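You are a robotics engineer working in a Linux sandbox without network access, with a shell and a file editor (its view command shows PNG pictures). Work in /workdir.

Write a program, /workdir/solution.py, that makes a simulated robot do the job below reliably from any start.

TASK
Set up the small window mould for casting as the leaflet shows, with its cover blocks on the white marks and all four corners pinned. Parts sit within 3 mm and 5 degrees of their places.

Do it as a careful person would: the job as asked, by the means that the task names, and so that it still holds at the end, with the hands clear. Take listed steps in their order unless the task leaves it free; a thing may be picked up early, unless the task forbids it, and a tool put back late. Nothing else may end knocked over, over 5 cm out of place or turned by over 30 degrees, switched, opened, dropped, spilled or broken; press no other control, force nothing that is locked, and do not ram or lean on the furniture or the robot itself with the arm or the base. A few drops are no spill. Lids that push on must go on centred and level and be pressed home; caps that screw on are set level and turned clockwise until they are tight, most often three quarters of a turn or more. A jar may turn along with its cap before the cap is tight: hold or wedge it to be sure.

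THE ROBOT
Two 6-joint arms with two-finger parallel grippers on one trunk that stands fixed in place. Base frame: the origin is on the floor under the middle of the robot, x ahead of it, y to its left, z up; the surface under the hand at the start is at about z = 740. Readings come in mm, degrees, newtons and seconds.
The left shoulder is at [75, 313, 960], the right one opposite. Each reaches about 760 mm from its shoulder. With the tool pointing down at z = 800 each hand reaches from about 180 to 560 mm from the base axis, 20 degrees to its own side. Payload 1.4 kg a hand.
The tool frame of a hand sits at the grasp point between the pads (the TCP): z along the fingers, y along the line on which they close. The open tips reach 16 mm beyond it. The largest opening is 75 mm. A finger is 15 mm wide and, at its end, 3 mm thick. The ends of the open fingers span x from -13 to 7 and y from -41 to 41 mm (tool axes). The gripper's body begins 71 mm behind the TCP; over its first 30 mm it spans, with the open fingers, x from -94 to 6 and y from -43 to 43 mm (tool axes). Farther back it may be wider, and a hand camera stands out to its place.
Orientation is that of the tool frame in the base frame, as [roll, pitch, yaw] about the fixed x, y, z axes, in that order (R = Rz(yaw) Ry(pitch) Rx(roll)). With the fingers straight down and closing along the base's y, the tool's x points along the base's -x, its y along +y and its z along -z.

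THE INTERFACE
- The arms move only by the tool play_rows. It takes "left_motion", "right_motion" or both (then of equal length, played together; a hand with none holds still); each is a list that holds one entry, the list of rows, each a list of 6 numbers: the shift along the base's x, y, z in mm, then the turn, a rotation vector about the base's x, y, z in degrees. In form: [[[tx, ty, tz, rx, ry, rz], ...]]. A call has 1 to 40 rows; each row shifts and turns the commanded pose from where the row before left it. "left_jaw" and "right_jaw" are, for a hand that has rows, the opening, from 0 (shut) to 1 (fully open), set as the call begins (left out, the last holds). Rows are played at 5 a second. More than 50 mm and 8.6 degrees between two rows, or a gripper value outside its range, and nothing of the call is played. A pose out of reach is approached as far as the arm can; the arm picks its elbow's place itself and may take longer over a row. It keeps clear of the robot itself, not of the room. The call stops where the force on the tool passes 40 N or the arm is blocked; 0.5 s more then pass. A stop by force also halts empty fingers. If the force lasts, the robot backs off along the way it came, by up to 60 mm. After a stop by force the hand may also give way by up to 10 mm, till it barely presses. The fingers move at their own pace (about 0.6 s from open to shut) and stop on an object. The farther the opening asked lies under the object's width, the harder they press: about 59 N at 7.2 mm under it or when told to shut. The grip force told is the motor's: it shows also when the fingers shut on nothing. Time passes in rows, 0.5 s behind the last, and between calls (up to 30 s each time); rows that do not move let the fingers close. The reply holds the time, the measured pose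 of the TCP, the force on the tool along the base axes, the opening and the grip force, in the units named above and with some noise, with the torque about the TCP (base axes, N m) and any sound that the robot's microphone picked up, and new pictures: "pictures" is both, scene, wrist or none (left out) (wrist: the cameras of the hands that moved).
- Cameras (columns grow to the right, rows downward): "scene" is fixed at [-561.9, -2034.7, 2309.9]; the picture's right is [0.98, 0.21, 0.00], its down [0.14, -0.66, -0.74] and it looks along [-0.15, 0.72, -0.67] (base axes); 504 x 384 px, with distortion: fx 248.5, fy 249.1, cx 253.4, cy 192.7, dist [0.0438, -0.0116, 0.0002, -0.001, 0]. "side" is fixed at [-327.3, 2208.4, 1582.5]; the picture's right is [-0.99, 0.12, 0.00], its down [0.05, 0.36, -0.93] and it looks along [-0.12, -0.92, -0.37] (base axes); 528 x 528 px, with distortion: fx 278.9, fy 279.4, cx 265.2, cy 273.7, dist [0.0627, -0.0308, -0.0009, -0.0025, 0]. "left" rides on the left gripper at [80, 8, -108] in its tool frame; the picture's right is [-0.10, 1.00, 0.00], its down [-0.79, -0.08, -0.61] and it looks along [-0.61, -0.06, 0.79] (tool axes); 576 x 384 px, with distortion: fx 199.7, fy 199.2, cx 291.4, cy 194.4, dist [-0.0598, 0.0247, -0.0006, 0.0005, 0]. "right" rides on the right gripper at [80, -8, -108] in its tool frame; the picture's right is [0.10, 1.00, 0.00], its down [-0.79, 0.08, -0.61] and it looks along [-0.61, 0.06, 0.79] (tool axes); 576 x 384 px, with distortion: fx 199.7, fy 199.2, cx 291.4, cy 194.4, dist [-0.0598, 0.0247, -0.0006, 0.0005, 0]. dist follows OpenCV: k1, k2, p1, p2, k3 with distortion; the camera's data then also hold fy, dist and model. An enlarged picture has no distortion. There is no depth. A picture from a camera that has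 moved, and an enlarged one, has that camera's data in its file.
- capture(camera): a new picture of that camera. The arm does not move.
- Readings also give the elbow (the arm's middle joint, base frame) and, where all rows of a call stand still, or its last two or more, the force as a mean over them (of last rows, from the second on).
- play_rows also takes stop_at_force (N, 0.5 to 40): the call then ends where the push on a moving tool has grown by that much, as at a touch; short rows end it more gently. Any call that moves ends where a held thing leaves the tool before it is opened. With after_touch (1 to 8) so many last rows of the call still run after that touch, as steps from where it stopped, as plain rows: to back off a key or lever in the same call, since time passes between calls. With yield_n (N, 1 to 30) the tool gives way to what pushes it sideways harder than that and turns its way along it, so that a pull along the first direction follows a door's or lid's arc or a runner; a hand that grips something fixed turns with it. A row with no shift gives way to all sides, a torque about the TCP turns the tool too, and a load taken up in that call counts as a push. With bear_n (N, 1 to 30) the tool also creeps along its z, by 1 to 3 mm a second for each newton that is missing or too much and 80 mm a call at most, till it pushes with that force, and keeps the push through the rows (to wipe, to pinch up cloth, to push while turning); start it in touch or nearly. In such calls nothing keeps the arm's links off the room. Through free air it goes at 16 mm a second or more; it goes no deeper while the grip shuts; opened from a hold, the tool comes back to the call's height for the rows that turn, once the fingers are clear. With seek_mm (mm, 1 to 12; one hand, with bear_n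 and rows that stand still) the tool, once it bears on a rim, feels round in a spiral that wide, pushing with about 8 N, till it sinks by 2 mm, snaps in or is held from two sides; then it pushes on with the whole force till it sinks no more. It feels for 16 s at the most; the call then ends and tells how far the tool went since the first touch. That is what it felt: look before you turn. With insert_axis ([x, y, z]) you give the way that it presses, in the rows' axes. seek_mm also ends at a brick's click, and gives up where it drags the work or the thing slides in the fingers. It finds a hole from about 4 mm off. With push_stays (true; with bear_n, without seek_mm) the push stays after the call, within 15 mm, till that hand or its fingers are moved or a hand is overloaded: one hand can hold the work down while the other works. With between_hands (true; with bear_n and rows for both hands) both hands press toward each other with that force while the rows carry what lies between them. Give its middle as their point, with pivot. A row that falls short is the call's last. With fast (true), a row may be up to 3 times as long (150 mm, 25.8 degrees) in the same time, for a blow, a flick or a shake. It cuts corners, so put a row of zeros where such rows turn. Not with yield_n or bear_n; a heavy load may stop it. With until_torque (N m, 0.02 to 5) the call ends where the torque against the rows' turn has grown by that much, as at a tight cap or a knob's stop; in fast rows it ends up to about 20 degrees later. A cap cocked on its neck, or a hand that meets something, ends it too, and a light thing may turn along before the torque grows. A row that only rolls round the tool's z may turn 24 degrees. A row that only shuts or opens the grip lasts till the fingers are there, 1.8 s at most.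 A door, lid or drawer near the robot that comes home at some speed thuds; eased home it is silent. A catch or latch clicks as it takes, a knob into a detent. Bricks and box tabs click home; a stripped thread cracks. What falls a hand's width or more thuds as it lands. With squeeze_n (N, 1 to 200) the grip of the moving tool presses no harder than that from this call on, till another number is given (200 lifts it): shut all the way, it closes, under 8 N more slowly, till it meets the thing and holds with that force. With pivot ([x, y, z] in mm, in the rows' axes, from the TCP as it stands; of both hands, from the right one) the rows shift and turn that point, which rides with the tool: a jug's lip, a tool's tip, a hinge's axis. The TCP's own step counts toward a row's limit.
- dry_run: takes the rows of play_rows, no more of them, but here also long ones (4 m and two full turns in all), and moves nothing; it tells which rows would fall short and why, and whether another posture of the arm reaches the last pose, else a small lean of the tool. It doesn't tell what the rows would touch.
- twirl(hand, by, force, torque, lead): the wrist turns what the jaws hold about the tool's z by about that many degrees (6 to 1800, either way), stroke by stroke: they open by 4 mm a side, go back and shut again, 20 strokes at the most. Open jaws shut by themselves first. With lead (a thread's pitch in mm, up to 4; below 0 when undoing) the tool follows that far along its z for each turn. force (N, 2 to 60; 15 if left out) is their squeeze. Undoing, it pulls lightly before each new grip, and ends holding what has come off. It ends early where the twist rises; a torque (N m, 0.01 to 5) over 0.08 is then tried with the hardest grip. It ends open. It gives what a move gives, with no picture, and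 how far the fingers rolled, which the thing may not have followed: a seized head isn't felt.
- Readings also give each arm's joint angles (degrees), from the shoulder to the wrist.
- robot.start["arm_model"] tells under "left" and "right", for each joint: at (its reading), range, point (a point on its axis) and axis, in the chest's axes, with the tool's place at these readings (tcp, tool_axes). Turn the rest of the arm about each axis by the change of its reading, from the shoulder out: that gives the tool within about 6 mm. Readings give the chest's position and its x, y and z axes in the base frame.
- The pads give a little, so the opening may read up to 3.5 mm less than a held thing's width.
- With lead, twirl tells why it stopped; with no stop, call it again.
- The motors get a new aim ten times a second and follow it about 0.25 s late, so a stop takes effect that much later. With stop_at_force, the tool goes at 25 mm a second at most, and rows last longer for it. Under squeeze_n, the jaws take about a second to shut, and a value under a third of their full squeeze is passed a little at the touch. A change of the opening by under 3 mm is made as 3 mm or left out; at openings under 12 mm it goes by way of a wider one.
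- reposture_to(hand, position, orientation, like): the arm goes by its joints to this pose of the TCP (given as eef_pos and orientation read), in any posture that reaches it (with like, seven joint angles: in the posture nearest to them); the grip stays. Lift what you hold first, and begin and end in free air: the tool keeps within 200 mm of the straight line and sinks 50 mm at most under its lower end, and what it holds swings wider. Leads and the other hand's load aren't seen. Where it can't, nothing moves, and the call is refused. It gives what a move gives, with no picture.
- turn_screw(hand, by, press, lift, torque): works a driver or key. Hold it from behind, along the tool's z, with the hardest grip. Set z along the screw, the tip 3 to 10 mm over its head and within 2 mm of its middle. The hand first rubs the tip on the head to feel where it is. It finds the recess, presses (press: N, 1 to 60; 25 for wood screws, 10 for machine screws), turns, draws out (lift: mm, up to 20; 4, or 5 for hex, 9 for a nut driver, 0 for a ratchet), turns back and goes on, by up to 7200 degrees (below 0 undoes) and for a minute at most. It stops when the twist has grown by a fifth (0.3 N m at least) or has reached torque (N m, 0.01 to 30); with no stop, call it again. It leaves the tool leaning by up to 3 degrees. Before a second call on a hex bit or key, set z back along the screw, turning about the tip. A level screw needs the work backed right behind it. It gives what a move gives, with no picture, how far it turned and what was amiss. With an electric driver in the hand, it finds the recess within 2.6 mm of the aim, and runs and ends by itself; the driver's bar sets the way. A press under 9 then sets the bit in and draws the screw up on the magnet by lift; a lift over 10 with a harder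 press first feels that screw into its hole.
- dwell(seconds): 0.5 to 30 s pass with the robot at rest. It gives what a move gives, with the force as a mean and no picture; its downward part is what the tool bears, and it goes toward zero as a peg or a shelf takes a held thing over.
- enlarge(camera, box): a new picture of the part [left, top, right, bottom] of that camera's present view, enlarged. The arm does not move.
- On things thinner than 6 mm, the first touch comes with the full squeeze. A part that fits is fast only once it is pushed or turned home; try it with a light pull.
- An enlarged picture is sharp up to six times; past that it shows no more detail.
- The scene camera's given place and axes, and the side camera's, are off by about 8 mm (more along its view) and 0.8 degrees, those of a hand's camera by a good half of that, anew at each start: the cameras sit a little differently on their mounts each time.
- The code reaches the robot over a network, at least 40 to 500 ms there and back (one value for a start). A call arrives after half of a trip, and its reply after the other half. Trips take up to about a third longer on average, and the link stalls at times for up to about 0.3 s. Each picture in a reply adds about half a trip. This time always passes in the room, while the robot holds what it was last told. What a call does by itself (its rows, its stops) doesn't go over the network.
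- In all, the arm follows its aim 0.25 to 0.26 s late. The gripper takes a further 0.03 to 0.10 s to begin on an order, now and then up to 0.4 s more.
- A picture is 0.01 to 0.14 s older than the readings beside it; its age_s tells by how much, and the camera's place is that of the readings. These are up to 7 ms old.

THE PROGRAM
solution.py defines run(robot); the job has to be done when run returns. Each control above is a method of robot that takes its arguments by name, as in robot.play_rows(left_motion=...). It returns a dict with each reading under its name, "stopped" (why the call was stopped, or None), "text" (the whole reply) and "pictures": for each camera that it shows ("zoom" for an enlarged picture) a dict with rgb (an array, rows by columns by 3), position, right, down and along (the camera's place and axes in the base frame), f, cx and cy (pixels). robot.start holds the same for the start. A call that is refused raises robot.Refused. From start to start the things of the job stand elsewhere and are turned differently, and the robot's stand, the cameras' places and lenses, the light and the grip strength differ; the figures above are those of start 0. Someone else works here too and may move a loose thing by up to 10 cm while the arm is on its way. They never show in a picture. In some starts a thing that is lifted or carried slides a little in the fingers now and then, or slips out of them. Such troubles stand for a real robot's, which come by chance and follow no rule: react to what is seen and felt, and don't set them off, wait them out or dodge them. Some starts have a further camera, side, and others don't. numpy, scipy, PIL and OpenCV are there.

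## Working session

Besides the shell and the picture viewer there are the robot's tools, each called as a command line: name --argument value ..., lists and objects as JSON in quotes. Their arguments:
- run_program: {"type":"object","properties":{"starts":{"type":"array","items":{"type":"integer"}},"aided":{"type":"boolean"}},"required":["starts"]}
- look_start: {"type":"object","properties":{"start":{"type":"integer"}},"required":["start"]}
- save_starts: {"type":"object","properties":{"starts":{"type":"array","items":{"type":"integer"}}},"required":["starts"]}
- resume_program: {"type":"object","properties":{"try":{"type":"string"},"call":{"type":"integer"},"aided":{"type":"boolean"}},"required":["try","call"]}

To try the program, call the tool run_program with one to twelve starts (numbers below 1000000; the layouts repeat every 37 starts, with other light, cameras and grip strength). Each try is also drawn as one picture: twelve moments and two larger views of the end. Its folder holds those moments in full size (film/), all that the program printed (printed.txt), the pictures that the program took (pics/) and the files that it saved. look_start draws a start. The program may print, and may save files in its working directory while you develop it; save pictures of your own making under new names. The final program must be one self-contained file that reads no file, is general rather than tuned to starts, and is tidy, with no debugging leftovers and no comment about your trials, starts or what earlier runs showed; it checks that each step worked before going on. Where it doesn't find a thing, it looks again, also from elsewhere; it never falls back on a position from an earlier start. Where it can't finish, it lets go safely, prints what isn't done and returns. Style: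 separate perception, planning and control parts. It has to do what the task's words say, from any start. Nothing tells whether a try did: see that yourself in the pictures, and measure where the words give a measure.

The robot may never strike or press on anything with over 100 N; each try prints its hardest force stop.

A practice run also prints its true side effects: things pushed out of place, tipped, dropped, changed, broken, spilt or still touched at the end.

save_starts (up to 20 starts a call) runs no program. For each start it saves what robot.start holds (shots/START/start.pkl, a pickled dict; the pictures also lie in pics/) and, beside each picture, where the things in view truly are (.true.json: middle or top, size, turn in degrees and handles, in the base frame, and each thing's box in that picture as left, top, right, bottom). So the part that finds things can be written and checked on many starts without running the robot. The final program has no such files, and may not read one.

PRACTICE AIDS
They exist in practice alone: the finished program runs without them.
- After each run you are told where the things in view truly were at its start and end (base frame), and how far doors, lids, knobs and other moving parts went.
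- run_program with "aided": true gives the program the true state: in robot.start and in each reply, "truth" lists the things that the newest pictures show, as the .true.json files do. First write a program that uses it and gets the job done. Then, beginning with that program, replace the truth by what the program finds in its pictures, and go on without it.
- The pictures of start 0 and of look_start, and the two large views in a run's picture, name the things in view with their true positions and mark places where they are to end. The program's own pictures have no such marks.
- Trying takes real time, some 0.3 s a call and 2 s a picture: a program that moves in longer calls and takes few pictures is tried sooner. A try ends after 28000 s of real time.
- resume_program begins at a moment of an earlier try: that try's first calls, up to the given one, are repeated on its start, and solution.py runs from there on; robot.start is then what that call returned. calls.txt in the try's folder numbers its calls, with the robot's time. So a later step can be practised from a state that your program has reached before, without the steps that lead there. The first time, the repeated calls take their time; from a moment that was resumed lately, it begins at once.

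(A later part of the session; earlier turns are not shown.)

```bash
cd /workdir && cat src/j_control.py src/k_scout.py
```

```text
# ============================================================================ control: one hand

class Trouble(Exception):
    """A step did not go as planned."""


class Hand:
    """Moves one arm and takes its pictures. Poses are true ones in the world; q are joint readings.

    The joints stick, so slow moves carry a dither that is just strong enough to free them.
    """

    DITHER, DITHER_PER_TORQUE = np.array([0.55, 0.35, -0.62, 0.46, 0.5, 0.38]), np.array([0, 0.095, 0, 0, 0, 0])
    STIFFNESS = np.array([1.4, 1.4, 1.4, 0.17, 0.17, 0.17])
    FULL_OPENING = 75.0

    def __init__(self, robot, side):
        self.robot, self.side = robot, side
        self.held, self.grip, self.held_width, self.nudge, self.wood = None, None, 0.0, np.eye(4), []
        self._read(robot.start)
        self.model = ArmModel(side, inv(self.reading) @ camera_pose(robot.start['pictures'][side]))
        self.aim, self.bias, self.adrift = self.reading, np.zeros(6), True

    def _read(self, reply):
        turn = Rotation.from_euler('xyz', reply[self.side + '_orientation'], degrees=True)
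        self.reading = frame(turn.as_matrix(), reply[self.side + '_eef_pos'])
        self.q, self.opening = backward(self.side, self.reading), reply[self.side + '_opening']
        self.posture = [float(angle) for angle in reply[self.side + '_joint angles']]
        self._place_held()
        return reply

    def _place_held(self):
        if self.held:
            self.held.pose = self.tool @ self.grip

    def load(self, q):
        """The joint torques from the weight in the fingers."""
        if self.held is None:
            return np.zeros(q.shape)
        place = FLANGE @ sided(self.side, self.grip @ shift(*self.held.kind.centre))
        return gravity_torques(q, [(5, self.held.kind.kg, place[:3, 3])])

    def tools(self, q, borne=1.0):
        """Tool poses for joint readings; nudge is what the last picture added to the arm's model."""
        return self.nudge @ self.model.tool(q, borne * self.load(q))

    @property
    def tool(self):
        return self.tools(self.q)

    def believe(self, camera):
        """Takes the camera to be at this pose, for as long as the hand stays near."""
        self.nudge = camera @ inv(self.tool @ self.model.seat) @ self.nudge
        self._place_held()

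    def joints(self, poses, borne=1.0):
        poses = inv(self.nudge) @ poses
        qs = self.model.joints(poses)
        return qs if self.held is None else self.model.joints(poses, np.reshape(borne, np.shape(borne) + (1,)) * self.load(qs))

    def _play(self, aims):
        """Sends the arm through joint aims, one row each, or several where a step is too long for a row."""
        rows = []
        for pose in forward(self.side, aims):
            for part in way(self.aim, pose, pace=34) if norm(step(self.aim, pose) * (1, 1, 1, 6, 6, 6)) > 48 else [pose]:
                row = step(self.aim, part).round(1)
                self.aim = stepped(self.aim, row)
                rows.append(row.tolist())
        for first in range(0, len(rows), 40):
            reply = self._read(self.robot.play_rows(**{self.side + '_motion': [rows[first:first + 40]]}))
            stopped = reply['stopped'] or ('out of reach' in reply['text'] and 'it does not get any farther')
            if stopped or (self.held and not self.still_holds()):
                self.aim, self.adrift = self.reading, True
                raise Trouble(f'the {self.side} arm stopped: ' + (stopped or 'its fingers are empty'))

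    def _aims(self, qs, borne=1.0):
        return qs + self.bias - np.reshape(borne, np.shape(borne) + (1,)) * self.load(qs) / self.STIFFNESS

    def _dithered(self, aims, strength, rest):
        """The aims, with `rest` more rows at the last, shaken by a dither that dies away at the end."""
        aims = np.vstack([aims, np.tile(aims[-1], (rest, 1))])
        strength = np.r_[strength * np.ones(len(aims) - rest), np.linspace(1.2, 0.8, rest - 2), 0.45, 0]
        torques = np.abs(gravity_torques(aims, LINK_MASSES) + self.load(aims))
        beat = (-1.0) ** np.arange(len(aims)) * strength
        return aims + beat[:, None] * (self.DITHER + self.DITHER_PER_TORQUE * torques)

    def resync(self):
        """Gives the arm, in free air, an absolute pose to hold, so that later rows add up from a known place."""
        aim = forward(self.side, self._aims(self.q))
        place, turn = aim[:3, 3].round(1), Rotation.from_matrix(aim[:3, :3]).as_euler('xyz', degrees=True).round(1)
        self._read(self.robot.reposture_to(hand=self.side, position=place.tolist(), orientation=turn.tolist(), like=self.posture))
        self.aim, self.adrift = frame(Rotation.from_euler('xyz', turn, degrees=True).as_matrix(), place), False

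    def travel(self, qs, gaps, rest=3):
        """Follows a route, the slower the less room there is."""
        aims = np.vstack([backward(self.side, self.aim), self._aims(qs[1:])])
        sizes = stride(forward(self.side, aims), aims) + 1e-3
        pace = np.interp(np.minimum(gaps[1:], gaps[:-1]), (8, 15, Room.ROOMY), (4, 8, 32))
        way = np.cumsum(sizes) - sizes / 2
        pace = np.minimum(pace, 7 + 0.4 * np.minimum(way, sizes.sum() - way))
        pace = (pace + 0.4 * np.abs(way[:, None] - way)).min(1)
        clock = np.r_[0, np.cumsum(sizes / pace)]
        ticks = np.linspace(0, clock[-1], int(clock[-1]) + 2)[1:]
        rows = np.stack([np.interp(ticks, clock, column) for column in aims.T], 1)
        self._play(self._dithered(rows, np.interp(np.interp(ticks, clock[1:], pace), (8, 12), (1.1, 0)), rest))

    def glide(self, poses, borne=1.0, rest=8):
        """A slow move with one row for each pose; borne is the share of the held weight that hangs in the fingers."""
        qs = self.joints(poses, borne)
        if slack(qs).min() < 0.5:
            raise Trouble(f'a pose is out of the {self.side} arm\'s reach')
        self._play(self._dithered(self._aims(qs, borne), 1.2, rest))

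    def settle(self, pose, tolerance=0.9, tries=5):
        """Comes to rest at a pose close by, in free air. Returns what is left of the way there."""
        for attempt in range(tries):
            self.glide(pose[None], rest=13)
            self.bias = self.bias + (self.joints(pose) - self.q) * (0.8 if attempt == 0 else 0.5)
            miss = step(self.tool, pose)
            if norm(miss[:3] * (1, 1, 0.6)) < tolerance and norm(miss[3:]) < tolerance / 2:
                break
        return miss

    def _stand_still(self, **options):
        return self._read(self.robot.play_rows(**{self.side + '_motion': [[[0.0] * 6] * 2]}, **options))

    def set_jaw(self, width, squeeze=200):
        self._stand_still(squeeze_n=squeeze, **{self.side + '_jaw': min(width / self.FULL_OPENING, 1.0)})

    def close_on(self, thing, grasp):
        """Shuts the fingers. Tells whether they stand as they would on the thing, which then counts as held."""
        self.set_jaw(0, thing.kind.squeeze)
        if max(grasp.width * (0.55 if grasp.askew else 1) - 3.8, 1.0) < self.opening < grasp.width + 1.5 + 3 * grasp.askew:
            self.held, self.grip, self.held_width = thing, inv(grasp.tool), self.opening
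            self._place_held()
        return self.held is not None

    def still_holds(self):
        return self.opening > 0.4 * self.held_width

    def shoot(self, focus=()):
        """A Shot from here, with an enlarged picture of each group of points in focus."""
        pictures = [self._stand_still(pictures='wrist')['pictures'][self.side]]
        camera, view = self.tool @ self.model.seat, View(pictures[0])
        size = np.array([view.width, view.height])
        for points in focus:
            local = carry(inv(camera), points)
            pixels = view.project(local[view.shows(local)])
            if len(pixels):
                half = size / 2 * max(((np.ptp(pixels, axis=0) + 30) / size).max(), 0.22)
                middle = np.clip((pixels.min(0) + pixels.max(0)) / 2, half, size - half)
                if half[0] < 0.36 * size[0]:
                    corners = np.r_[middle - half, middle + half].round().astype(int).tolist()
                    pictures.append(self.robot.enlarge(camera=self.side, box=corners)['pictures']['zoom'])
        return Shot(pictures, camera, self.model.camera_spread(self.q), self.model.seat, self.opening)

# ============================================================================ the job: getting about and looking

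class Scout:
    """Keeps the picture of the room, moves the hands through it and looks around."""

    ABOVE_ALL = 75.0

    def __init__(self, robot):
        self.hands = [Hand(robot, side) for side in SIDES]
        self.rng = np.random.default_rng(0)
        self.trunk, self.mould, self.is_bare = Thing(TRUNK, np.eye(4)), None, None
        self.things, self.floor = [self.trunk], self.ABOVE_ALL
        self.set_world(flat(400, 50, 745))

    def set_world(self, origin):
        for hand in self.hands:
            hand.model.robot_place = inv(origin) @ hand.model.robot_place
        self.trunk.pose = inv(origin) @ self.trunk.pose

    @property
    def screens(self):
        return [(TRUNK.shape, self.trunk.pose, 8)]

    def other(self, hand):
        return self.hands[hand is self.hands[0]]

    def room(self, hand, skip=None, parked=False):
        """What the hand has to keep clear of, with the other arm where it is or parked."""
        other = self.other(hand)
        boxes = [(t.pose, t.kind.boxes) for t in self.things if t not in (hand.held, skip)]
        return Room(boxes + arm_boxes(other.model, PARKED if parked else other.q), self.floor)

    def go(self, hand, goal, rest=3):
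        """Takes the hand, with what it holds, to the goal's joint readings."""
        hand.nudge = np.eye(4)
        if np.abs(goal - hand.q).max() > 0.3:
            balls = hand_balls(hand.opening)
            if hand.held:
                balls = np.vstack([balls, held_balls(hand.held.kind, hand.grip)])
            route = plan_route(hand, self.room(hand), balls, goal, self.rng)
            if route is None:
                raise Trouble(f'the {hand.side} hand finds no free way')
            hand.travel(*route, rest=rest)

    def park(self, hand):
        if np.abs(hand.q - PARKED).max() > 6:
            self.go(hand, PARKED)

    def take_turn(self, hand):
        """Makes way for this hand."""
        self.park(self.other(hand))
        hand.nudge = np.eye(4)

    def look(self, hand, focus=()):
        """A Shot; if it shows the mould, the camera's place is measured on it and the arm's model learns."""
        shot, other = hand.shoot(focus), self.other(hand)
        shot.add_hand(inv(shot.camera) @ other.tool, other.opening)
        shot.fixed = fix_camera(shot, self.things)
        if shot.fixed:
            hand.model.learn(hand.q, hand.load(hand.q), shot.camera, shot.cov)
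            hand.believe(shot.camera)
        return shot

    def start_up(self):
        """Finds the mould, calibrates both arms on it and takes stock of the bench."""
        for hand in self.hands:
            hand.resync()
            hand.set_jaw(4)
        shots = {}
        for hand in self.hands:
            self.take_turn(hand)
            self.meet_mould(hand)
            shots[hand] = list(self.calibrate(hand))[2:]
        (read_a, true_a), (read_b, true_b) = (hand.model.anchor() for hand in self.hands)
        turn = rot('z', np.degrees(np.arctan2(*(true_b - true_a)[1::-1]) - np.arctan2(*(read_b - read_a)[1::-1])))
        self.trunk.pose = frame(turn, (true_a + true_b - turn @ (read_a + read_b)) / 2)
        chart = self.survey(shots)
        for kind in (LONG_WALL, SHORT_WALL, FRAME, PIN_BLOCK, BAR, ROD, RACK, PIN, BLOCK):
            self.take_stock(chart, kind, kind.stored if kind in (ROD, BAR) else kind.rests + kind.stored)
        self.floor, self.is_bare = TABLE, chart.bareness()

    def meet_mould(self, hand):
        """Finds the mould with a camera whose place is still known only roughly."""
        middle = np.array([(x, y, 0.0) for x in (-60, 0, 60) for y in (-80, 0, 80)])
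        room = self.room(hand)
        for attempt in range(8):
            poses = viewpoints(hand, room, middle * (1 + attempt / 3), (330, 420), self.rng, 60 + 500 // (1 + attempt) ** 2, 60)
            worth = view_worth(poses @ hand.model.seat, middle * 1.8, self.screens).sum(1)
            self.go(hand, hand.joints(poses[np.argmax(worth + 3 * -poses[:, 2, 2])]))
            shot = hand.shoot()
            pose = find_mould(shot)
            if pose is not None:
                if self.mould is None:
                    self.set_world(flat(*pose[:2, 3], 0, yaw_of(pose)))
                    self.mould = Thing(MOULD, np.eye(4))
                    self.things += [self.mould, Thing(BENCH_BACK, np.eye(4))]
                return hand.model.learn(hand.q, 0.0, inv(pose) @ shot.camera, np.diag([0.5, 0.5, 0.5, 0.15, 0.15, 0.15]) ** 2)
        raise Trouble('the mould is nowhere to be seen')

    def calibrate(self, hand, views=9):
        """Looks at the mould from the postures about which the arm's model is the least sure."""
        for _ in range(2 * views):
            done = len(hand.model.sightings)
            if done >= views:
                return
            poses = viewpoints(hand, self.room(hand), MOULD_FEATURES, (200, 380), self.rng, 500, 50 if done < 4 else 25)
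            poses = poses[np.argsort(-view_worth(poses @ hand.model.seat, MOULD_FEATURES, self.screens).sum(1).clip(0, 4.5), kind='stable')[:25]]
            qs = hand.joints(poses)
            unsure = np.array([np.sqrt(np.diag(hand.model.camera_spread(q)) @ (1, 1, 1, 9, 9, 9)) for q in qs])
            self.go(hand, qs[np.argmin(np.abs(unsure - 14))])
            shot = self.look(hand)
            if shot.fixed:
                yield shot
        if len(hand.model.sightings) < 5:
            raise Trouble(f'the {hand.side} camera does not make out the mould')

    def best_view(self, hand, cells, wanted, distances=(260, 400)):
        """(worth, pose) of the viewpoint that shows the most of the wanted cells."""
        targets = cells[self.rng.choice(len(cells), 200, p=wanted / wanted.sum())]
        poses = viewpoints(hand, self.room(hand), targets, distances, self.rng, 400)
        if not len(poses):
            return 0.0, None
        worth = view_worth(poses @ hand.model.seat, cells, self.screens) @ wanted
        worth = worth / (1 + np.abs(hand.joints(poses) - hand.q).max(1) / 400)
        return worth.max(), poses[np.argmax(worth)]

    def sweep(self, hand, cells, wanted, views, enough=3.0):
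        """Shots that cover the wanted cells of the table; what they show is struck off."""
        self.take_turn(hand)
        for _ in range(views):
            worth, pose = self.best_view(hand, cells, wanted)
            if worth < enough:
                return
            self.go(hand, hand.joints(pose))
            shot = self.look(hand)
            wanted *= 1 - 0.8 * view_worth(shot.camera[None], cells, self.screens)[0] * shot.shows(cells, self.things)
            yield shot

    def paint(self, hand, shots):
        """Tells the shots what the bench's wood looks like to this hand's camera."""
        hand.wood += [tones for tones in (wood_tones(shot, self.things) for shot in shots) if tones is not None]
        for shot in shots:
            shot.wood = np.median(hand.wood, axis=0)
        return shots

    def survey(self, earlier):
        """A Chart of the whole bench, from new shots and each hand's earlier ones."""
        shots = []
        for hand, side in zip(self.hands[::-1], (-1, 1)):
            wanted = (side * BENCH[:, 1] > -40) * OFF_MOULD * 1.0
            shots += self.paint(hand, earlier.get(hand, []) + list(self.sweep(hand, BENCH, wanted, 8)))
        return Chart(shots, self.trunk)

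    def all_of(self, kind):
        return [thing for thing in self.things if thing.kind is kind]

    def take_stock(self, chart, kind, rests):
        """Adds the missing things of a kind that the chart shows. Tells whether all are known now."""
        missing = max(len(kind.goals), 1) - len(self.all_of(kind))
        found = find_things(chart, kind, self.things, missing, rests) if missing else []
        self.things += found
        return len(found) == missing

    def search(self, kind, place=None):
        """Looks for the missing things of a kind: around the place where one was last, then all over."""
        if place is not None:
            near = norm(BENCH[:, :2] - place[:2], axis=1) < 110 + kind.radius
            hands = sorted(self.hands, key=lambda hand: norm(place - hand.model.anchor()[1]))
            for hand in hands:
                shots = self.paint(hand, list(self.sweep(hand, BENCH[near], np.ones(near.sum()), 4, enough=1.0)))
                chart = Chart(shots, self.trunk, place[:2] - 150 - kind.radius, place[:2] + 150 + kind.radius)
                if shots and self.take_stock(chart, kind, kind.rests + kind.stored):
                    return True
        return self.take_stock(self.survey({}), kind, kind.rests + kind.stored)

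    def look_at(self, hand, thing, distances=(230, 350), least=20.0):
        """A Shot with close-ups of the thing's features, from where the hand sees them best; None if it can't."""
        other, room = self.other(hand), self.room(hand)
        poses = viewpoints(hand, room, thing.centre[None], distances, self.rng, 1200, least)
        if other.held:
            side = np.sign(hand.model.anchor()[1][1] - other.model.anchor()[1][1])
            nearest = (side * carry(other.tool, [(0, 0, 0), (-44, 0, -166)])[:, 1]).max()
            poses = poses[side * poses[:, 1, 3] > nearest + 130]
        if not len(poses):
            return None
        poses = poses[:150]
        cameras, groups = poses @ hand.model.seat, [group[::len(group) // 4 + 1] for group in thing.features]
        screens = self.screens + [(shape, other.tool, 8) for shape in (PALM, *FINGERS.values())]
        shown = np.array([view_worth(cameras, group, screens + [(MOULD.shape, np.eye(4), -0.5)]).mean(1) for group in groups])
        worth = shown.min(0) + shown.mean(0) + 0.5 * view_worth(cameras, MOULD_FEATURES, screens).mean(1)
        self.go(hand, hand.joints(poses[np.argmax(worth / (1 + np.abs(hand.joints(poses) - hand.q).max(1) / 600))]))
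        return self.look(hand, thing.features)
```

```bash
cd /workdir && cat src/l_job.py; cat dev/hooks.py; cat dev/xres.py; cat dev/mk.py dev/ed.py
```

```text
# ============================================================================ the job: moving the parts

class Missing(Trouble):
    """A thing is not where it was thought to be."""

    def __init__(self, thing):
        super().__init__(f'a {thing.kind.name} is not where it was')
        self.thing = thing


class Hopeless(Exception):
    """The job cannot be finished."""


class Job(Scout):
    """Builds up the mould part by part, and checks each by sight."""

    RESTING = (3, 3, 0.3, 0.3, 0.3, 2)
    LEAST_SUPPORT = 0.45

    def sight(self, shot, thing, cov, starts=None):
        """Measures the thing in a shot, as far as that shows it. Returns its covariance."""
        if shot is None or shot.shows(carry(thing.pose, thing.kind.outline), self.things, thing).mean() < 0.06:
            return cov
        before = thing.pose
        fit, cov = measure(shot, thing, self.things, cov, starts)
        if fit.support < self.LEAST_SUPPORT:
            thing.pose = before
            raise Missing(thing)
        return cov

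    def inspect(self, hand, thing):
        """Looks closely at both ends of a long thing, to learn where it lies along its length and which way round."""
        self.sight(self.look_at(hand, thing), thing, spread_of(self.RESTING), rival_poses(thing, (0, -10, 10, -20, 20)))

    def pick(self, move):
        hand, thing, kind, grasp = move.hand, move.thing, move.thing.kind, move.grasp
        thing.pose, thing.goal = move.start, None
        near = np.array([thing.pose @ grasp.tool @ shift(z=-lead) for lead in (0, LEAD / 2, LEAD)])
        room, opening = self.room(hand, thing), grasp.width + JAW_PLAY
        least = min(room.gaps(near, hand_balls(opening)).min(), 5) - 0.5
        hand.set_jaw(opening + max(more for more in (0, 4, 9) if room.gaps(near, hand_balls(opening + more)).min() > least))
        self.go(hand, hand.joints(near[-1]))
        hand.settle(near[-1], tries=1)
        shot = self.look(hand, thing.features if kind.small else ())
        self.sight(shot, thing, spread_of((3, 3, 0.3, 0.3, 0.3, 8) if kind.small else (1, 3, 0.3, 0.3, 0.3, 1), flat(0, 0, 0, yaw_of(thing.pose))[:3, :3]))
        hand.believe(shot.camera)
        tool = thing.pose @ grasp.tool
        hand.settle(tool @ shift(z=-0.7 * LEAD), tolerance=1.5, tries=2)
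        hand.glide(way(tool @ shift(z=-0.7 * LEAD), tool))
        rise = entry_of(thing) + HOVER
        if not hand.close_on(thing, grasp):
            self.let_go(hand, opening)
            raise Missing(thing)
        lift = np.array([tool] * 3 + list(way(tool, shift(z=rise) @ tool)))
        hand.glide(lift, np.minimum(np.arange(1, len(lift) + 1) / 4, 1), rest=4)

    def size_up(self, hand, move):
        """Measures where the held thing is over the mould, with the other camera too if its own is not enough."""
        thing, other = hand.held, self.other(hand)
        shot = self.look(hand, thing.features if thing.kind.small else ())
        if thing.kind.shape.endless:
            return
        A, camera_cov, shot.cov = adjoint(shift(*-thing.centre) @ shot.camera), shot.cov, np.zeros((6, 6))
        cov = self.sight(shot, thing, spread_of((4, 1, 3, 1.5, 4, 1.5), hand.tool[:3, :3])) + A @ camera_cov @ A.T
        if move.goal is not None and doubt(cov) > 0.9:
            self.sight(self.look_at(other, thing, (300, 430), 70), thing, cov, rival_poses(thing, (0, -8, 8), turned=False))
            self.park(other)
        hand.grip = inv(hand.tool) @ thing.pose

    def put(self, move, careful=True):
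        hand, thing, kind = move.hand, move.thing, move.thing.kind
        poses = way_in(move, self.things)
        self.go(hand, hand.joints(poses[0] @ inv(hand.grip)))
        for attempt in range(4):
            hand.settle(poses[0] @ inv(hand.grip), tolerance=1.5, tries=2)
            if careful and not move.grasp.askew:
                self.size_up(hand, move)
            tools = poses @ inv(hand.grip)
            hand.settle(tools[0], tries=3)
            if self.lower(hand, tools, kind.press if move.entry else min(kind.press, 1)):
                break
            hand.glide(way(hand.tool, tools[0]), rest=4)
        else:
            raise Trouble(f'a {kind.name} does not go into its place')
        thing.pose = poses[-1]
        self.let_go(hand, move.grasp.width + JAW_PLAY)

    def lower(self, hand, tools, press):
        """Takes the held thing down through the tool poses. Tells whether it got there."""
        if not press:
            hand.glide(way(*tools[:-1], shift(z=1) @ tools[-1]), rest=3)
            bias = hand.bias
            seated = hand.settle(shift(z=1) @ tools[-1], tries=4)[2] > -2.5
            hand.bias = hand.bias if seated else bias
            return seated
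        hand.glide(way(*tools, pace=2), rest=6)
        pushed = -press / (9.81 * hand.held.kind.kg)
        hand.glide(np.array([tools[-1]] * 6), np.linspace(1, pushed, 6))
        seated = hand.tools(hand.q, pushed)[2, 3] < tools[-1][2, 3] + 2.5
        hand.glide(np.array([tools[-1]] * 4), np.linspace(pushed, 0 if seated else 1, 4), rest=3)
        return seated

    def let_go(self, hand, opening):
        hand.held = None
        hand.set_jaw(opening)
        tool = hand.tool
        hand.glide(way(tool, tool @ shift(z=-LEAD), pace=3.5), rest=4)

    def check(self, move):
        """Measures a thing that has just been put down."""
        hand, thing, rise = move.hand, move.thing, 1.5 if move.entry and not move.thing.kind.shape.endless else 0.3
        cov = spread_of((2.5, 2.5, rise, rise, rise, 5) if thing.kind.small else (2.5, 2.5, rise, rise / 2, rise / 2, 0.7))
        if thing.kind.small:
            cov = self.sight(self.look(hand, thing.features), thing, cov, rival_poses(thing, turned=move.grasp.askew))
        for _ in range(2):
            if doubt(cov) > 0.9:
                cov = self.sight(self.look_at(hand, thing), thing, cov)

    def plan(self, kind, whim):
        goals = [goal for goal in kind.goals if not any(thing.goal is goal for thing in self.things)]
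        loose = [thing for thing in self.all_of(kind) if thing.goal is None]
        if not loose:
            raise Hopeless(f'a {kind.name} is nowhere to be seen')
        move = plan_move(loose, goals, lambda thing: {hand: self.room(hand, thing, parked=True) for hand in self.hands},
                         self.is_bare, self.rng, whim)
        if move is None:
            raise Hopeless(f'no {kind.name} is within reach')
        return move

    def make_move(self, kind, whim):
        move = self.plan(kind, whim)
        if not kind.small:
            self.take_turn(move.hand)
            self.inspect(move.hand, move.thing)
            move = self.plan(kind, whim)
        self.take_turn(move.hand)
        self.move = move
        self.pick(move)
        self.put(move)
        self.check(move)
        distance, angle = move.thing.misfit(move.end)
        if distance < 2.0 and angle < 3:
            move.thing.goal = move.goal

    def recover(self):
        """Brings both hands, empty, back into free air. What a hand still holds goes back to where it came from."""
        for hand in self.hands:
            lost = hand.held if hand.held and not hand.still_holds() else None
            if lost:
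                hand.held = None
            if hand.adrift:
                hand.glide(way(hand.tool, shift(z=25) @ hand.tool), rest=3)
                hand.resync()
            if lost:
                raise Missing(lost)
            if hand.held:
                back = self.move._replace(end=self.move.start, entry=entry_of(Thing(hand.held.kind, self.move.start)), goal=None)
                self.put(back, careful=False)
                self.check(back)

    def install(self, kind):
        troubles, upset = 0, None
        for _ in range(5 * len(kind.goals) + 6):
            if sum(thing.goal is not None for thing in self.all_of(kind)) == len(kind.goals):
                return
            try:
                self.recover()
                if isinstance(upset, Missing):
                    self.things.remove(upset.thing)
                    place, upset = upset.thing.centre, None
                    self.search(kind, place)
                elif len(self.all_of(kind)) < len(kind.goals):
                    self.search(kind)
                self.make_move(kind, 0.5 * troubles)
            except Trouble as trouble:
                print(trouble)
                troubles, upset = troubles + 1, trouble if not any(hand.held for hand in self.hands) else None
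        raise Hopeless(f'the {kind.name}s would not go into their places')


def finish(job):
    for kind in STEPS:
        job.install(kind)
    for hand in job.hands:
        job.park(hand)


def run(robot):
    job = Job(robot)
    job.start_up()
    finish(job)

import pickle,contextlib,time,traceback,sys
cv2.setNumThreads(1); np.set_printoptions(precision=1,suppress=True,linewidth=200)
WALL=collections.Counter(); DATA=[]; JOB=[None]; SPY=[None]; WORLD=[None]
TN={'cover block':'cover block','ribbed rod':'ribbed rod','grille bar':'short grille bar','core frame':'core frame','long wall':'long mould wall','short wall':'short mould wall','corner pin':'corner pin','bar rest':'bar rest','pin block':'pin block'}
def pack(p): return {k:(cv2.imencode('.jpg',np.ascontiguousarray(v[:,:,::-1]),[1,97])[1] if k=='rgb' else v) for k,v in p.items()}
class Spy:
    def __init__(s,r): s.r=r; s.start=r.start; s.Refused=r.Refused; s.n=0; s.t=0; s.pics=[]; s.truth=r.start.get('truth'); s.world(s.truth)
    def world(s,truth):
        for t in truth or []:
            if t['name']=='mould pallet' and WORLD[0] is None: WORLD[0]=inv(flat(*t['centre'][:2],745,wrap(t['yaw']+90,180)))
    def __getattr__(s,name):
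        def call(**k):
            w=time.time(); out=getattr(s.r,name)(**k); key=name+'P'*bool(k.get('pictures')); WALL[key]+=time.time()-w; WALL['n'+key]+=1; s.n+=1; s.t=out.get('t',s.t)
            if out.get('stopped'): print('STOP',s.n,out['stopped'])
            for l in out['text'].split('\n'):
                if 'out of reach' in l or 'short by' in l: print('SHORTROW',s.n,l[:400],[(h,out[h+'_eef_pos'],out[h+'_joint angles']) for h in SIDES if l.startswith(h)])
            snd=[l for l in out['text'].split('\n') if 'sound' in l.lower() or 'heard' in l.lower()]
            if snd: print('SOUND',s.n,snd)
            if k.get('pictures'): s.pics=[]; s.truth=out.get('truth'); s.world(s.truth)
            s.pics+=list((out.get('pictures') or {}).values()); s.last=out
            return out
        return call
def terr(thing):
    T=[t for t in SPY[0].truth or [] if t['name']==TN.get(thing.kind.name)]
    if not T or WORLD[0] is None: return ''
    c=carry(thing.pose,(thing.kind.shape.corners.min(0)+thing.kind.shape.corners.max(0))/2)
    t=min(T,key=lambda t:norm(carry(WORLD[0],t['centre'])-c)); return f" err{c-carry(WORLD[0],t['centre'])} yaw{wrap(yaw_of(thing.pose)-t['yaw']-yaw_of(WORLD[0]),180):.0f} tilt{t['tilt']}"
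def state(): return [(t.kind.name,t.pose,t.goal is not None) for t in JOB[0].things]
def hook(owner,name):
    def deco(f):
        old=getattr(owner,name) if owner else globals()[name]
        new=lambda *a,**k: f(old,*a,**k)
        setattr(owner,name,new) if owner else globals().__setitem__(name,new)
    return deco
@hook(Hand,'shoot')
def _(old,self,focus=()):
    shot=old(self,focus); shot.n=self.robot.n
    shot.rec=dict(n=self.robot.n,side=self.side,q=self.q,opening=self.opening,pics=[pack(p) for p in self.robot.pics],truth=self.robot.truth,camera0=shot.camera,cov0=shot.cov,seat=self.model.seat,
                  held=self.held and (self.held.kind.name,self.grip),things=state(),measures=[])
    DATA.append(shot.rec); return shot
@hook(Scout,'__init__')
def _(old,self,robot): JOB[0]=self; old(self,robot)
@hook(Scout,'look')
def _(old,self,hand,focus=()):
    shot=old(self,hand,focus); shot.rec.update(camera=shot.camera,cov=shot.cov,fixed=shot.fixed,hands=[(p,m) for _,p,m in shot.hands],things=state())
    if self.is_bare: print(f'    look {shot.n} {hand.side[0]} '+(f"fix{untwist(inv(shot.rec['camera0'])@shot.camera)}" if shot.fixed else 'free'))
    return shot
@hook(None,'measure')
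def _(old,shot,thing,things,cov,starts=None):
    before,c0=thing.pose,thing.centre; cam=shot.camera; scov=shot.cov; fit,cov2=old(shot,thing,things,cov,starts)
    shot.rec['measures'].append(dict(index=things.index(thing),before=before,after=thing.pose,cov=cov,starts=starts,camera=cam,camera2=shot.camera,scov=scov))
    print(f'      measure n{fit.count} sup{fit.support:.2f} sc{fit.score:.0f} d{np.r_[thing.centre-c0,step(before,thing.pose)[3:]]} sig{np.sqrt(np.diag(cov2))[:3]} cam{carry(shot.camera@inv(cam),c0)-c0}'+terr(thing)); return fit,cov2
@hook(Hand,'settle')
def _(old,self,*a,**k):
    n=self.robot.n; miss=old(self,*a,**k); print(f'    settle {self.robot.n} x{self.robot.n-n} {miss}'); return miss
@hook(Scout,'take_stock')
def _(old,self,chart,kind,rests):
    n=len(self.things); ok=old(self,chart,kind,rests); print(f'  stock {kind.name}',[(*t.centre[:2].round(),*np.round(t.dev,2)) for t in self.things[n:]].__repr__().replace('np.float64','').replace('np.float32',''),'' if ok else 'SHORT'); return ok
@hook(Job,'pick')
def _(old,self,m):
    f=lambda P:f"{carry(P,m.thing.kind.centre)[:2].round()} lean{180-lean_of(P@m.grasp.tool):.0f}"
    print(f'MOVE {SPY[0].n} {m.thing.kind.name} {m.hand.side} risk{m.risk:.1f} {f(m.start)} -> {f(m.end)} '+('goal' if m.goal is not None else 'stage')+f' grip{carry(inv(m.grasp.tool),m.thing.kind.centre)} askew{int(m.grasp.askew)}'); old(self,m); print(f'  picked {SPY[0].n} opening {m.hand.opening}')
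@hook(Job,'lower')
def _(old,self,hand,tools,press):
    ok=old(self,hand,tools,press); print(f'  lower {SPY[0].n} {ok} {step(tools[-1],hand.tools(hand.q,0 if press else 1))}'); return ok
@hook(Job,'put')
def _(old,self,m,**k): self.last_move=m; old(self,m,**k)
@hook(Job,'check')
def _(old,self,move):
    old(self,move); thing=move.thing; print(f'  CHECK {SPY[0].n} off {thing.centre-carry(self.last_move.end,thing.kind.centre)}',np.array(thing.misfit(self.last_move.end)))
KINDS={k.name:k for k in STEPS+(RACK,PIN_BLOCK,MOULD,TRUNK,BENCH_BACK)}
def freeze(J):
    gi=lambda t:None if t.goal is None else [g is t.goal for g in t.kind.goals].index(True)
    return dict(n=SPY[0].n,world=WORLD[0],things=[(t.kind.name,t.pose,gi(t)) for t in J.things],bare=J.is_bare and J.is_bare.args,
        hands=[{**{k:v for k,v in h.__dict__.items() if k not in('robot','model','held')},'model':dict(h.model.__dict__,sightings=list(h.model.sightings)),'held':h.held and J.things.index(h.held)} for h in J.hands],
        rest={k:v for k,v in J.__dict__.items() if k not in('hands','things','trunk','mould','is_bare','last_move','robot','move') and not isinstance(v,(dict,set))})
def thaw(S,robot):
    J=Job.__new__(Job); J.__dict__.update(S['rest']); JOB[0]=J; WORLD[0]=S['world']; J.things=[]; J.hands=[]; J.robot=robot
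    for n,P,g in S['things']: t=Thing(KINDS[n],P); t.goal=None if g is None else t.kind.goals[g]; J.things.append(t)
    J.trunk,J.mould=J.things[:2]; J.is_bare=S['bare'] and functools.partial(look_up,*S['bare'])
    for d in S['hands']:
        h=Hand.__new__(Hand); h.__dict__.update(d); h.robot=robot; h.model=ArmModel.__new__(ArmModel); h.model.__dict__.update(d['model']); h.held=d['held'] and J.things[d['held']]; J.hands.append(h)
    return J
@hook(Job,'make_move')
def _(old,self,*a):
    pickle.dump(freeze(self),open(f'state{SPY[0].n:04d}.pkl','wb')); print(f'STATE {SPY[0].n} cpu {time.process_time():.0f}'); return old(self,*a)
@hook(Job,'install')
def _(old,self,kind):
    try: old(self,kind)
    except Hopeless as e:
        print('HOPELESS',e)
        if any(h.held for h in self.hands) or kind is LONG_WALL or kind is SHORT_WALL: raise
@hook(Job,'recover')
def _(old,self):
    if any(h.held or h.adrift for h in self.hands): print('RECOVER',SPY[0].n,[(h.held and h.held.kind.name,h.adrift,h.opening) for h in self.hands])
    old(self)
_run=run; PROFILE=False
def run(robot):
    import cProfile; prof=cProfile.Profile(time.process_time) if PROFILE else cProfile.Profile(); PROFILE and prof.enable()
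    t0=time.process_time(); spy=SPY[0]=Spy(robot)
    with open('log.txt','w',buffering=1) as f, contextlib.redirect_stdout(f):
        try: (globals().get('experiment') or _run)(spy)
        except Exception as e: print('EXC',repr(e),[f'{x.name}:{x.lineno}' for x in traceback.extract_tb(e.__traceback__) if x.name not in('_','<lambda>')])
        finally:
            J=JOB[0]; print('calls',spy.n,'t',spy.t,'cpu',round(time.process_time()-t0),'placed',sum(t.goal is not None for t in J.things))
            prof.disable(); prof.dump_stats('prof.out'); print('wall',{k:round(v) for k,v in WALL.items()})
            pickle.dump(freeze(J),open('last.pkl','wb'))
            pickle.dump(dict(shots=DATA,models={h.side:h.model.__dict__ for h in J.hands},things=state(),world=WORLD[0]),open('data.pkl','wb'))
    print(''.join(open('log.txt').readlines()[-3:]))
PROFILE=True
STEPS=(FRAME,LONG_WALL,SHORT_WALL,PIN)
# builds solution.py = src (+ dev add-ons given as arguments)
import sys,glob
src=''.join(open(f).read() for f in sorted(glob.glob('src/*.py')))
for f in sys.argv[1:]: src+='\n'+open(f).read()
compile(src,'solution.py','exec'); open('solution.py','w').write(src); print('built',src.count('\n'),'lines')
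def sub(f,a,b):
    f='src/'+f if not f.startswith('dev/') else f
    s=open(f).read(); assert s.count(a)==1,(f,a,s.count(a)); open(f,'w').write(s.replace(a,b))
def cut(f,a,b,new):
    f='src/'+f if not f.startswith('dev/') else f
    s=open(f).read(); i=s.index(a); j=s.index(b,i) if b else len(s); open(f,'w').write(s[:i]+new+s[j:])
```

```bash
cd /workdir && cat dev/g9.py dev/t1.py dev/p1.py dev/s.py dev/lib.py dev/res.sh dev/v3.py
```

```text
from g8 import *
def err(t,tr):
    if not tr: return 999,0
    x=min(tr,key=lambda x:norm(x.centre-t.centre)); d=norm(x.centre-t.centre)
    a=min(norm(rotvec((inv(x.pose@S)@t.pose)[:3,:3])) for S in t.kind.symmetries)
    return d,a
for s in map(int,sys.argv[1:]):
    S,truth,things=prepared(RUNS[s]); C=Chart(S,things[1]); t0=time.time(); line=f'{s}:'
    for k in (LONG_WALL,SHORT_WALL,FRAME,PIN_BLOCK,BAR,ROD,RACK,PIN,BLOCK):
        n=len(k.goals) or 1; tr=[x for x in truth if x.kind is k]
        rests=k.stored if k in(ROD,BAR) else k.rests+k.stored
        F=find_things(C,k,things,n+(k in(BLOCK,PIN)),rests); things+=F[:n]
        line+=f' {k.name.split()[-1]}'+('!' if len(F)<n else '')+'['+' '.join('%.0f/%.0f'%(100*t.dev[0],100*t.dev[1])+(':%.0f,%.0f'%err(t,tr) if max(err(t,tr)[0]/2,err(t,tr)[1]/8)>1 else '') for t in F)+']'
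    print(line,round(time.time()-t0),flush=True)
    pickle.dump(([(t.kind.name,t.pose) for t in things]),open(f'dev/found{s}.pkl','wb'))
# replays logged measures with the present code: python dev/t1.py run [kind]
import sys; sys.path.insert(0,'dev')
from lib import *
TN={'cover block':'cover block','ribbed rod':'ribbed rod','grille bar':'short grille bar','core frame':'core frame','long wall':'long mould wall','short wall':'short mould wall','corner pin':'corner pin'}
def terr(thing,truth,W):
    T=[t for t in truth or [] if t['name']==TN.get(thing.kind.name)]
    if not T or W is None: return np.full(3,np.nan)
    c=carry(thing.pose,(thing.kind.shape.corners.min(0)+thing.kind.shape.corners.max(0))/2)
    t=min(T,key=lambda t:norm(carry(W,t['centre'])-c)); return c-carry(W,t['centre'])
np.set_printoptions(precision=1)
K=os.environ.get('K',''); lo,hi=map(int,os.environ.get('N','0,9999').split(','))
for run in sys.argv[1:]:
  S,D=load2(run); t0=time.time()
  for n,d in S.items():
    for m in d['measures']:
        sh,things=shot2(d); t=things[m['index']]
        if t.kind.shape.endless and (d['held'] or abs(m['cov'][2,2])>3): continue
        if m['starts'] and t.kind.shape.endless: m['starts']=None
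        if K not in t.kind.name or not lo<=n<=hi: continue
        t.pose=m['before']; e0=terr(t,d['truth'],D['world']); t.pose=m['after']; e1=terr(t,d['truth'],D['world'])
        t.pose=m['before']; sh.camera=m['camera']; sh.cov=m['scov']
        fit,cov=measure(sh,t,things,m['cov'],m['starts'])
        e2=terr(t,d['truth'],D['world'])
        if os.environ.get('B') and norm(e2-e1)<1 and fit.support>.7: continue
        print(n,t.kind.name[-5:],'H' if d['held'] else ' ',f'n{fit.count} sup{fit.support:.2f} before',e0,'new',e2,'turn',step(m['before'],t.pose)[3:],'sig',np.sqrt(np.diag(cov))[:3],np.array(list(bar_ends(sh,t,things))).ravel() if t.kind.shape.endless else '')
  print(time.time()-t0)
import sys; sys.path.insert(0,'dev')
from lib import *
KINDS={k.name:k for k in STEPS+(RACK,PIN_BLOCK,MOULD,TRUNK,BENCH_BACK)}
class FakeHand:
    STIFFNESS=Hand.STIFFNESS
    def __init__(s,m): s.model=m; s.side=m.side
def simulate(things,hands,verbose=True):
    rng=np.random.default_rng(0); out=[]
    def rooms_for(thing):
        return {h:Room([(t.pose,t.kind.boxes) for t in things if t is not thing]+arm_boxes(hands[h is hands[0]].model,PARKED)) for h in hands}
    for k in STEPS:
        if os.environ.get('K') and str(STEPS.index(k)) not in os.environ['K']:
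            for t,g in zip([t for t in things if t.kind is k],k.goals): t.pose=g; t.goal=g
            continue
        line=k.name.split()[0][:5]+':'; t0=time.time()
        for _ in range(14):
            goals=[g for g in k.goals if not any(t.goal is g for t in things)]; loose=[t for t in things if t.kind is k and t.goal is None]
            if not goals or not loose: break
            m=plan_move(loose,goals,rooms_for,lambda f:np.ones(f.shape[:2]),rng)
            if m is None:
                R=rooms_for(loose[0]); 
                line+=' FAIL['+' '.join('%.0f,%.0f:%.1f'%(*t.centre[:2],Stand(rooms_for(t),k,t.pose,entry_of(t)).risks.min()) for t in loose)+' goals '+' '.join('%.1f'%Stand(R,k,g,k.entry).risks.min() for g in goals)+']'
                for t,g in zip(loose,goals): t.pose=g; t.goal=g
                break
            lean=lambda T:180-lean_of(T@m.grasp.tool)
            line+=f' {m.hand.side[0]}{m.risk:.1f}({lean(m.start):.0f},{lean(m.end):.0f})'+('*' if m.grasp.askew else '')+('' if m.goal is not None else '>%.0f,%.0f'%tuple(m.end[:2,3]))
            m.thing.pose=m.end; m.thing.goal=m.goal
        out.append(line+(f' {time.time()-t0:.0f}s' if time.time()-t0>5 else ''))
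    return out
if __name__=='__main__':
  for s in map(int,sys.argv[1:]):
    D=pickle.load(open(RUNS[s]+'/data.pkl','rb')); hands=[FakeHand(m) for m in models_of(D).values()]
    things=[Thing(KINDS[n],P) for n,P in pickle.load(open(f'dev/found{s}.pkl','rb'))]
    print(s,'\n   '.join(simulate(things,hands)),flush=True)
# compact summary of logs: python dev/s.py RUN [starts...]   (K=kind filter)
import sys,glob,re,os
run=sys.argv[1]; K=os.environ.get('K','')
for d in sorted(glob.glob(f'runs/{run}_start*'),key=lambda d:int(d.split('start')[1])):
    if sys.argv[2:] and d.split('start')[1] not in sys.argv[2:]: continue
    out=[]; cur=None; err=''
    for l in open(d+'/log.txt'):
        l=l.rstrip(); c=lambda s:re.sub(r'\s+',' ',s).replace('[ ','[').replace(' ]',']').replace('. ',' ').replace('.]',']').replace('.,',',')
        if l.startswith('MOVE'):
            m=re.match(r'MOVE (\d+) (\w+) (\w+) (\w)\w+ risk(\S+) (\[.*?\]) lean(\d+) -> (\[.*?\]) lean(\d+) (\w+).*askew(\d)',l)
            out.append(f"{m[1]} {m[3] if m[3]!='wall' else m[2]} {m[4]}{m[5]}{'*'*int(m[11])} {c(m[6])}{m[7]}>{c(m[8])}{m[9]}{'' if m[10]=='goal' else ' stage'}")
        elif l.startswith('      measure'): err=c(l[l.find(' err'):]).split(' yaw')[0] if ' err' in l else ''
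        elif l.startswith('  lower'):
            if 'False' in l: out[-1]+=' F'+c(l.split('False ')[1]).rsplit(' ',3)[0]+']'
        elif l.startswith('  CHECK'): out[-1]+=' ok' if float(c(l).split('[')[-1].split()[0])<2 and float(c(l).split()[-1][:-1])<3 else ' OFF'+c(l.split('off ')[1])+err
        elif l.startswith('  stock'):
            if 'SHORT' in l or out: out.append('  '+c(l)[:90])
        elif l.startswith(('    ','STATE','  picked')): pass
        else: out.append('  '+c(l)[:200])
    if K: out=[o for o in out if o.startswith(' ') or any(k in o.split()[1] for k in K.split(','))]
    if os.environ.get('B'): out=[o for o in out if not(o.endswith(' ok') and ' F[' not in o)]
    print('==',d.split('_')[1]); print('\n'.join(out))
import glob,os,pickle,json,time,sys
_root=os.path.dirname(os.path.dirname(os.path.abspath(__file__)))
for _f in sorted(glob.glob(_root+'/src/*.py')): exec(compile(open(_f).read(),_f,'exec'))
np.set_printoptions(precision=2,suppress=True,linewidth=170)
def loadpic(f):
    d=json.load(open(f.replace('.png','.json')))
    for k in ('position','right','down','along'): d[k]=np.array(d[k])
    d['rgb']=cv2.imread(f)[:,:,::-1].copy()
    return d
def given(p):
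    U,_,V=np.linalg.svd(np.c_[p['right'],p['down'],p['along']]); return frame(U@V,p['position'])
def save(f,rgb): cv2.imwrite(f,np.ascontiguousarray(rgb[:,:,::-1]))
def overlay(view,sights,x,k=1,w=None):
    im=cv2.resize(view.rgb,None,fx=k,fy=k,interpolation=cv2.INTER_CUBIC); n=0
    for s in sights:
        if s.view is not view: continue
        if not s.choose(x): continue
        s.slopes(x,np.eye(7))
        st,ex=s.scan(4); good=(st*np.exp(-.5*(ex/.7)**2)).max(1)>.3
        for u,g in zip(s.pixels,good):
            a,b=np.rint((u+.5)*k-.5).astype(int); im[b:b+(2 if k>1 else 1),a:a+(2 if k>1 else 1)]=(0,255,0) if g else (255,0,0)
    return im
def grid(ims,cols,f='pics/mont.png'):
    ims=list(ims)
    while len(ims)%cols: ims.append(ims[0]*0)
    save(f,np.vstack([np.hstack(ims[i:i+cols]) for i in range(0,len(ims),cols)]))
def fit_geometry(builder,P,fixed,obs,widths=(2.5,2,1.5,1,1,.8),prior=1.5,blockers=lambda o:[],verbose=True):
    """obs: list of dict(views=[View], rel=pose in camera)."""
    P=dict(P); names=[k for k in P if k not in fixed]
    for width in widths:
        B=Shape(*builder(P)); V0=B.corners; dV=[]
        for k in names:
            Q=dict(P);Q[k]+=.01; dV.append((corners_of(*builder(Q))-V0)/.01)
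        dV=np.array(dV); dP=dV[:,B.ends[:,0]]*(1-B.fraction)[None,:,None]+dV[:,B.ends[:,1]]*B.fraction[None,:,None]
        H=np.eye(len(names))/prior**2; g=np.zeros(len(names)); keep=[]; sup=[]; rs=[]
        for o in obs:
            Js=[];Ks=[];ws=[];ms=[]
            for v in o['views']:
                s=Sight(v,B,lambda x:o['rel']@twist(x),blockers(o))
                if not s.choose(np.zeros(6)): continue
                J=np.stack([s.offsets(.001*c)/.001 for c in np.eye(6)],1)
                K=np.stack([((v.project(carry(o['rel'],B.points[s.index]+.01*d[s.index]))-s.pixels)*s.normal).sum(1)/.01 for d in dP],1)
                st,ex=s.scan(int(3*width)+2); w=st*np.exp(-.5*(ex/width)**2); k=w.argmax(1); r=np.arange(len(k))
                Js.append(J);Ks.append(K);ws.append(w[r,k]);ms.append(np.clip(ex[r,k],-20,20))
            if not Js: continue
            J,K,w,m=np.vstack(Js),np.vstack(Ks),np.hstack(ws),np.hstack(ms)
            A=inv(J.T@(J*w[:,None])+np.eye(6)*.1); Bm=J.T@(K*w[:,None]); b=J.T@(w*m)
            H+=K.T@(K*w[:,None])-Bm.T@A@Bm; g+=K.T@(w*m)-Bm.T@A@b; keep.append((o,A,Bm,b)); sup.append(np.mean(w>.3)); rs.append(np.sqrt((w*m*m).sum()/w.sum()))
        d=np.linalg.solve(H,g)*1.3
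        for k,x in zip(names,d): P[k]+=x
        for o,A,Bm,b in keep: o['rel']=o['rel']@twist(A@(b*1.3-Bm@d))
        if verbose: print('w',width,'sup',np.mean(sup).round(3),'rms',np.mean(rs).round(3),'maxstep',np.abs(d).max().round(2))
    sg=np.sqrt(np.diag(inv(H)))
    print(', '.join(f'{k}={P[k]:.2f}'+(f'(±{s:.2f})' if s>.1 else '') for k,s in zip(names,sg)))
    return P
def survey(s):
    D=pickle.load(open(f'runs/010_start{s}/data.pkl','rb'))
    for d in D:
        for p in d['pics']: p['rgb']=cv2.imdecode(p['rgb'],1)
    return D
SURVEYED=[0,1,3,5,8,10,12,15,16,20,30,34]
def loadrun(f):
    D=pickle.load(open(f,'rb'))
    for d in D:
        for p in d['pics']: p['rgb']=cv2.imdecode(p['rgb'],1)
    return D

def corners_of(S,O=(),bores=()): return np.vstack(list(S)+list(O)+[ring(x,y,z,r) for _,x,y,*e,r in bores for z in e])
def loaddata(f):
    D=pickle.load(open(f+'/data.pkl','rb'))
    for d in D['shots']:
        for p in d['pics']: p['rgb']=cv2.imdecode(p['rgb'],1)
    return D
def reshot(d,camera=None):
    return Shot(d['pics'],d.get('camera',d['camera0']) if camera is None else camera,d.get('cov',d['cov0']),d['seat'],d['opening'])
def triangulate(rays):
    A=sum(np.eye(3)-np.outer(d,d) for o,d in rays); b=sum((np.eye(3)-np.outer(d,d))@o for o,d in rays); return np.linalg.solve(A,b)
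def truth_of(D):
    out={}
    for d in D['shots']:
        for t in d['truth'] or []: out[t['name'],tuple(np.round(t['centre'][:2]))]=t
    return list(out.values())
NAMES={'cover block':BLOCK,'ribbed rod':ROD,'short grille bar':BAR,'core frame':FRAME,'long mould wall':LONG_WALL,'short mould wall':SHORT_WALL,'corner pin':PIN,'bar rest':RACK,'pin block':PIN_BLOCK}
def models_of(D):
    out={}
    for h,m in D['models'].items(): out[h]=ArmModel(h,np.eye(4)); out[h].__dict__.update(m)
    return out
def true_things(D):
    T=truth_of(D); b=[t for t in T if t['name']=='mould pallet']; out=[]
    if b: W=inv(flat(*b[0]['centre'][:2],745,b[0]['yaw']+90))
    else:
        p=np.mean([inv(m.stand)[:2,3] for m in models_of(D).values()],0); W=inv(flat(*(np.round((p-(20,0))/50)*50+(30,0)),745))
    for t in T:
        k=NAMES.get(t['name'])
        if k is None: continue
        x,y,z=t['centre']; a=t['yaw']
        if k is PIN: P=flat(x,y,z,a+270)@frame(rot('y',90))@shift(0,0,-23) if t['tilt']>45 else flat(x,y,z-23,a)
        elif k in(ROD,BAR): P=flat(x,y,z,a)
        elif k is RACK: P=flat(x,y,740,a+90)
        else: P=flat(x,y,740,a)@shift(0,{LONG_WALL:-13.5,SHORT_WALL:-13}.get(k,0),0)
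        out.append(Thing(k,W@P))
    return W,out
RUNS={0:'runs/022_start0',**{s:f'runs/023_start{s}' for s in range(2,13)}}
def shots_of(D):
    Ms=models_of(D); out=[]
    for d in D['shots']:
        sh=reshot(d,d['camera'] if d.get('fixed') else Ms[d['side']].camera(d['q'])); sh.n=d['n']; sh.side=d['side']
        if not d.get('fixed'): sh.cov=Ms[d['side']].camera_spread(d['q'])
        out.append(sh)
    return out

KINDS={k.name:k for k in STEPS+(RACK,PIN_BLOCK,MOULD,TRUNK,BENCH_BACK)}
def load2(f):
    D=pickle.load(open(f+'/data.pkl','rb')); return {d['n']:d for d in D['shots']},D
def shot2(d):
    pics=[dict(p,rgb=cv2.imdecode(p['rgb'],1)[:,:,::-1]) for p in d['pics']]
    sh=Shot(pics,d.get('camera',d['camera0']),d.get('cov',d['cov0']),d['seat'],d['opening']); sh.n=d['n']
    if 'hands' in d: sh.hands=[(s,p,m) for s,(p,m) in zip([PALM,FINGERS[1],FINGERS[-1]]*2,d['hands'])]
    things=[Thing(KINDS[n],P) for n,P,g in d['things']]
    for t,(n,P,g) in zip(things,d['things']): t.goal=P if g else None
    return sh,things
def show_measure(d,k=-1,which='after'):
    sh,things=shot2(d); ims=[]
    if not d['measures']: return [v.rgb for v in sh.views]
    m=d['measures'][k]; t=things[m['index']]; t.pose=m[which]; sh.camera=m['camera2' if which=='after' else 'camera']
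    S=sh.sights(t.kind.shape,lambda x:inv(sh.camera)@t.pose,sh.blockers(things,t),gap=3)
    for v in sh.views:
        im=overlay(v,S,np.zeros(7)).copy(); im=cv2.resize(im,(576,384)); cv2.putText(im,str(d['n']),(5,20),0,.7,(255,255,0),2); ims.append(im)
    return ims
def show_all(d,k=0,scale=1):
    sh,things=shot2(d); v=sh.views[k]
    S=[s for t in things if t.kind not in(TRUNK,BENCH_BACK) for s in sh.sights(t.kind.shape,lambda x,t=t:inv(sh.camera)@t.pose,sh.blockers(things,t),gap=3)]
    return overlay(v,S,np.zeros(7),scale).copy()
#!/bin/bash
# res.sh RUN CALL : builds a solution that goes on from the saved state
printf "def experiment(robot):\n    S=pickle.load(open('/workdir/runs/$1/state%04d.pkl','rb')); robot.n=S['n']; finish(thaw(S,robot))\n" $2 > dev/xres.py
python dev/mk.py dev/hooks.py dev/xres.py
import sys; sys.path.insert(0,'dev')
from lib import *
ims=[]; W=int(os.environ.get('W',432))
for a in sys.argv[1:]:
    if a.startswith('runs/'): S,D=load2(a)
    else:
        n,_,k=a.partition(':'); L=show_measure(S[int(n)]); L=[L[int(c)] for c in k] if k else L
        ims+=[cv2.resize(i,(W,W*2//3),interpolation=cv2.INTER_AREA) for i in L]
grid(ims,int(os.environ.get('C',3)))
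```

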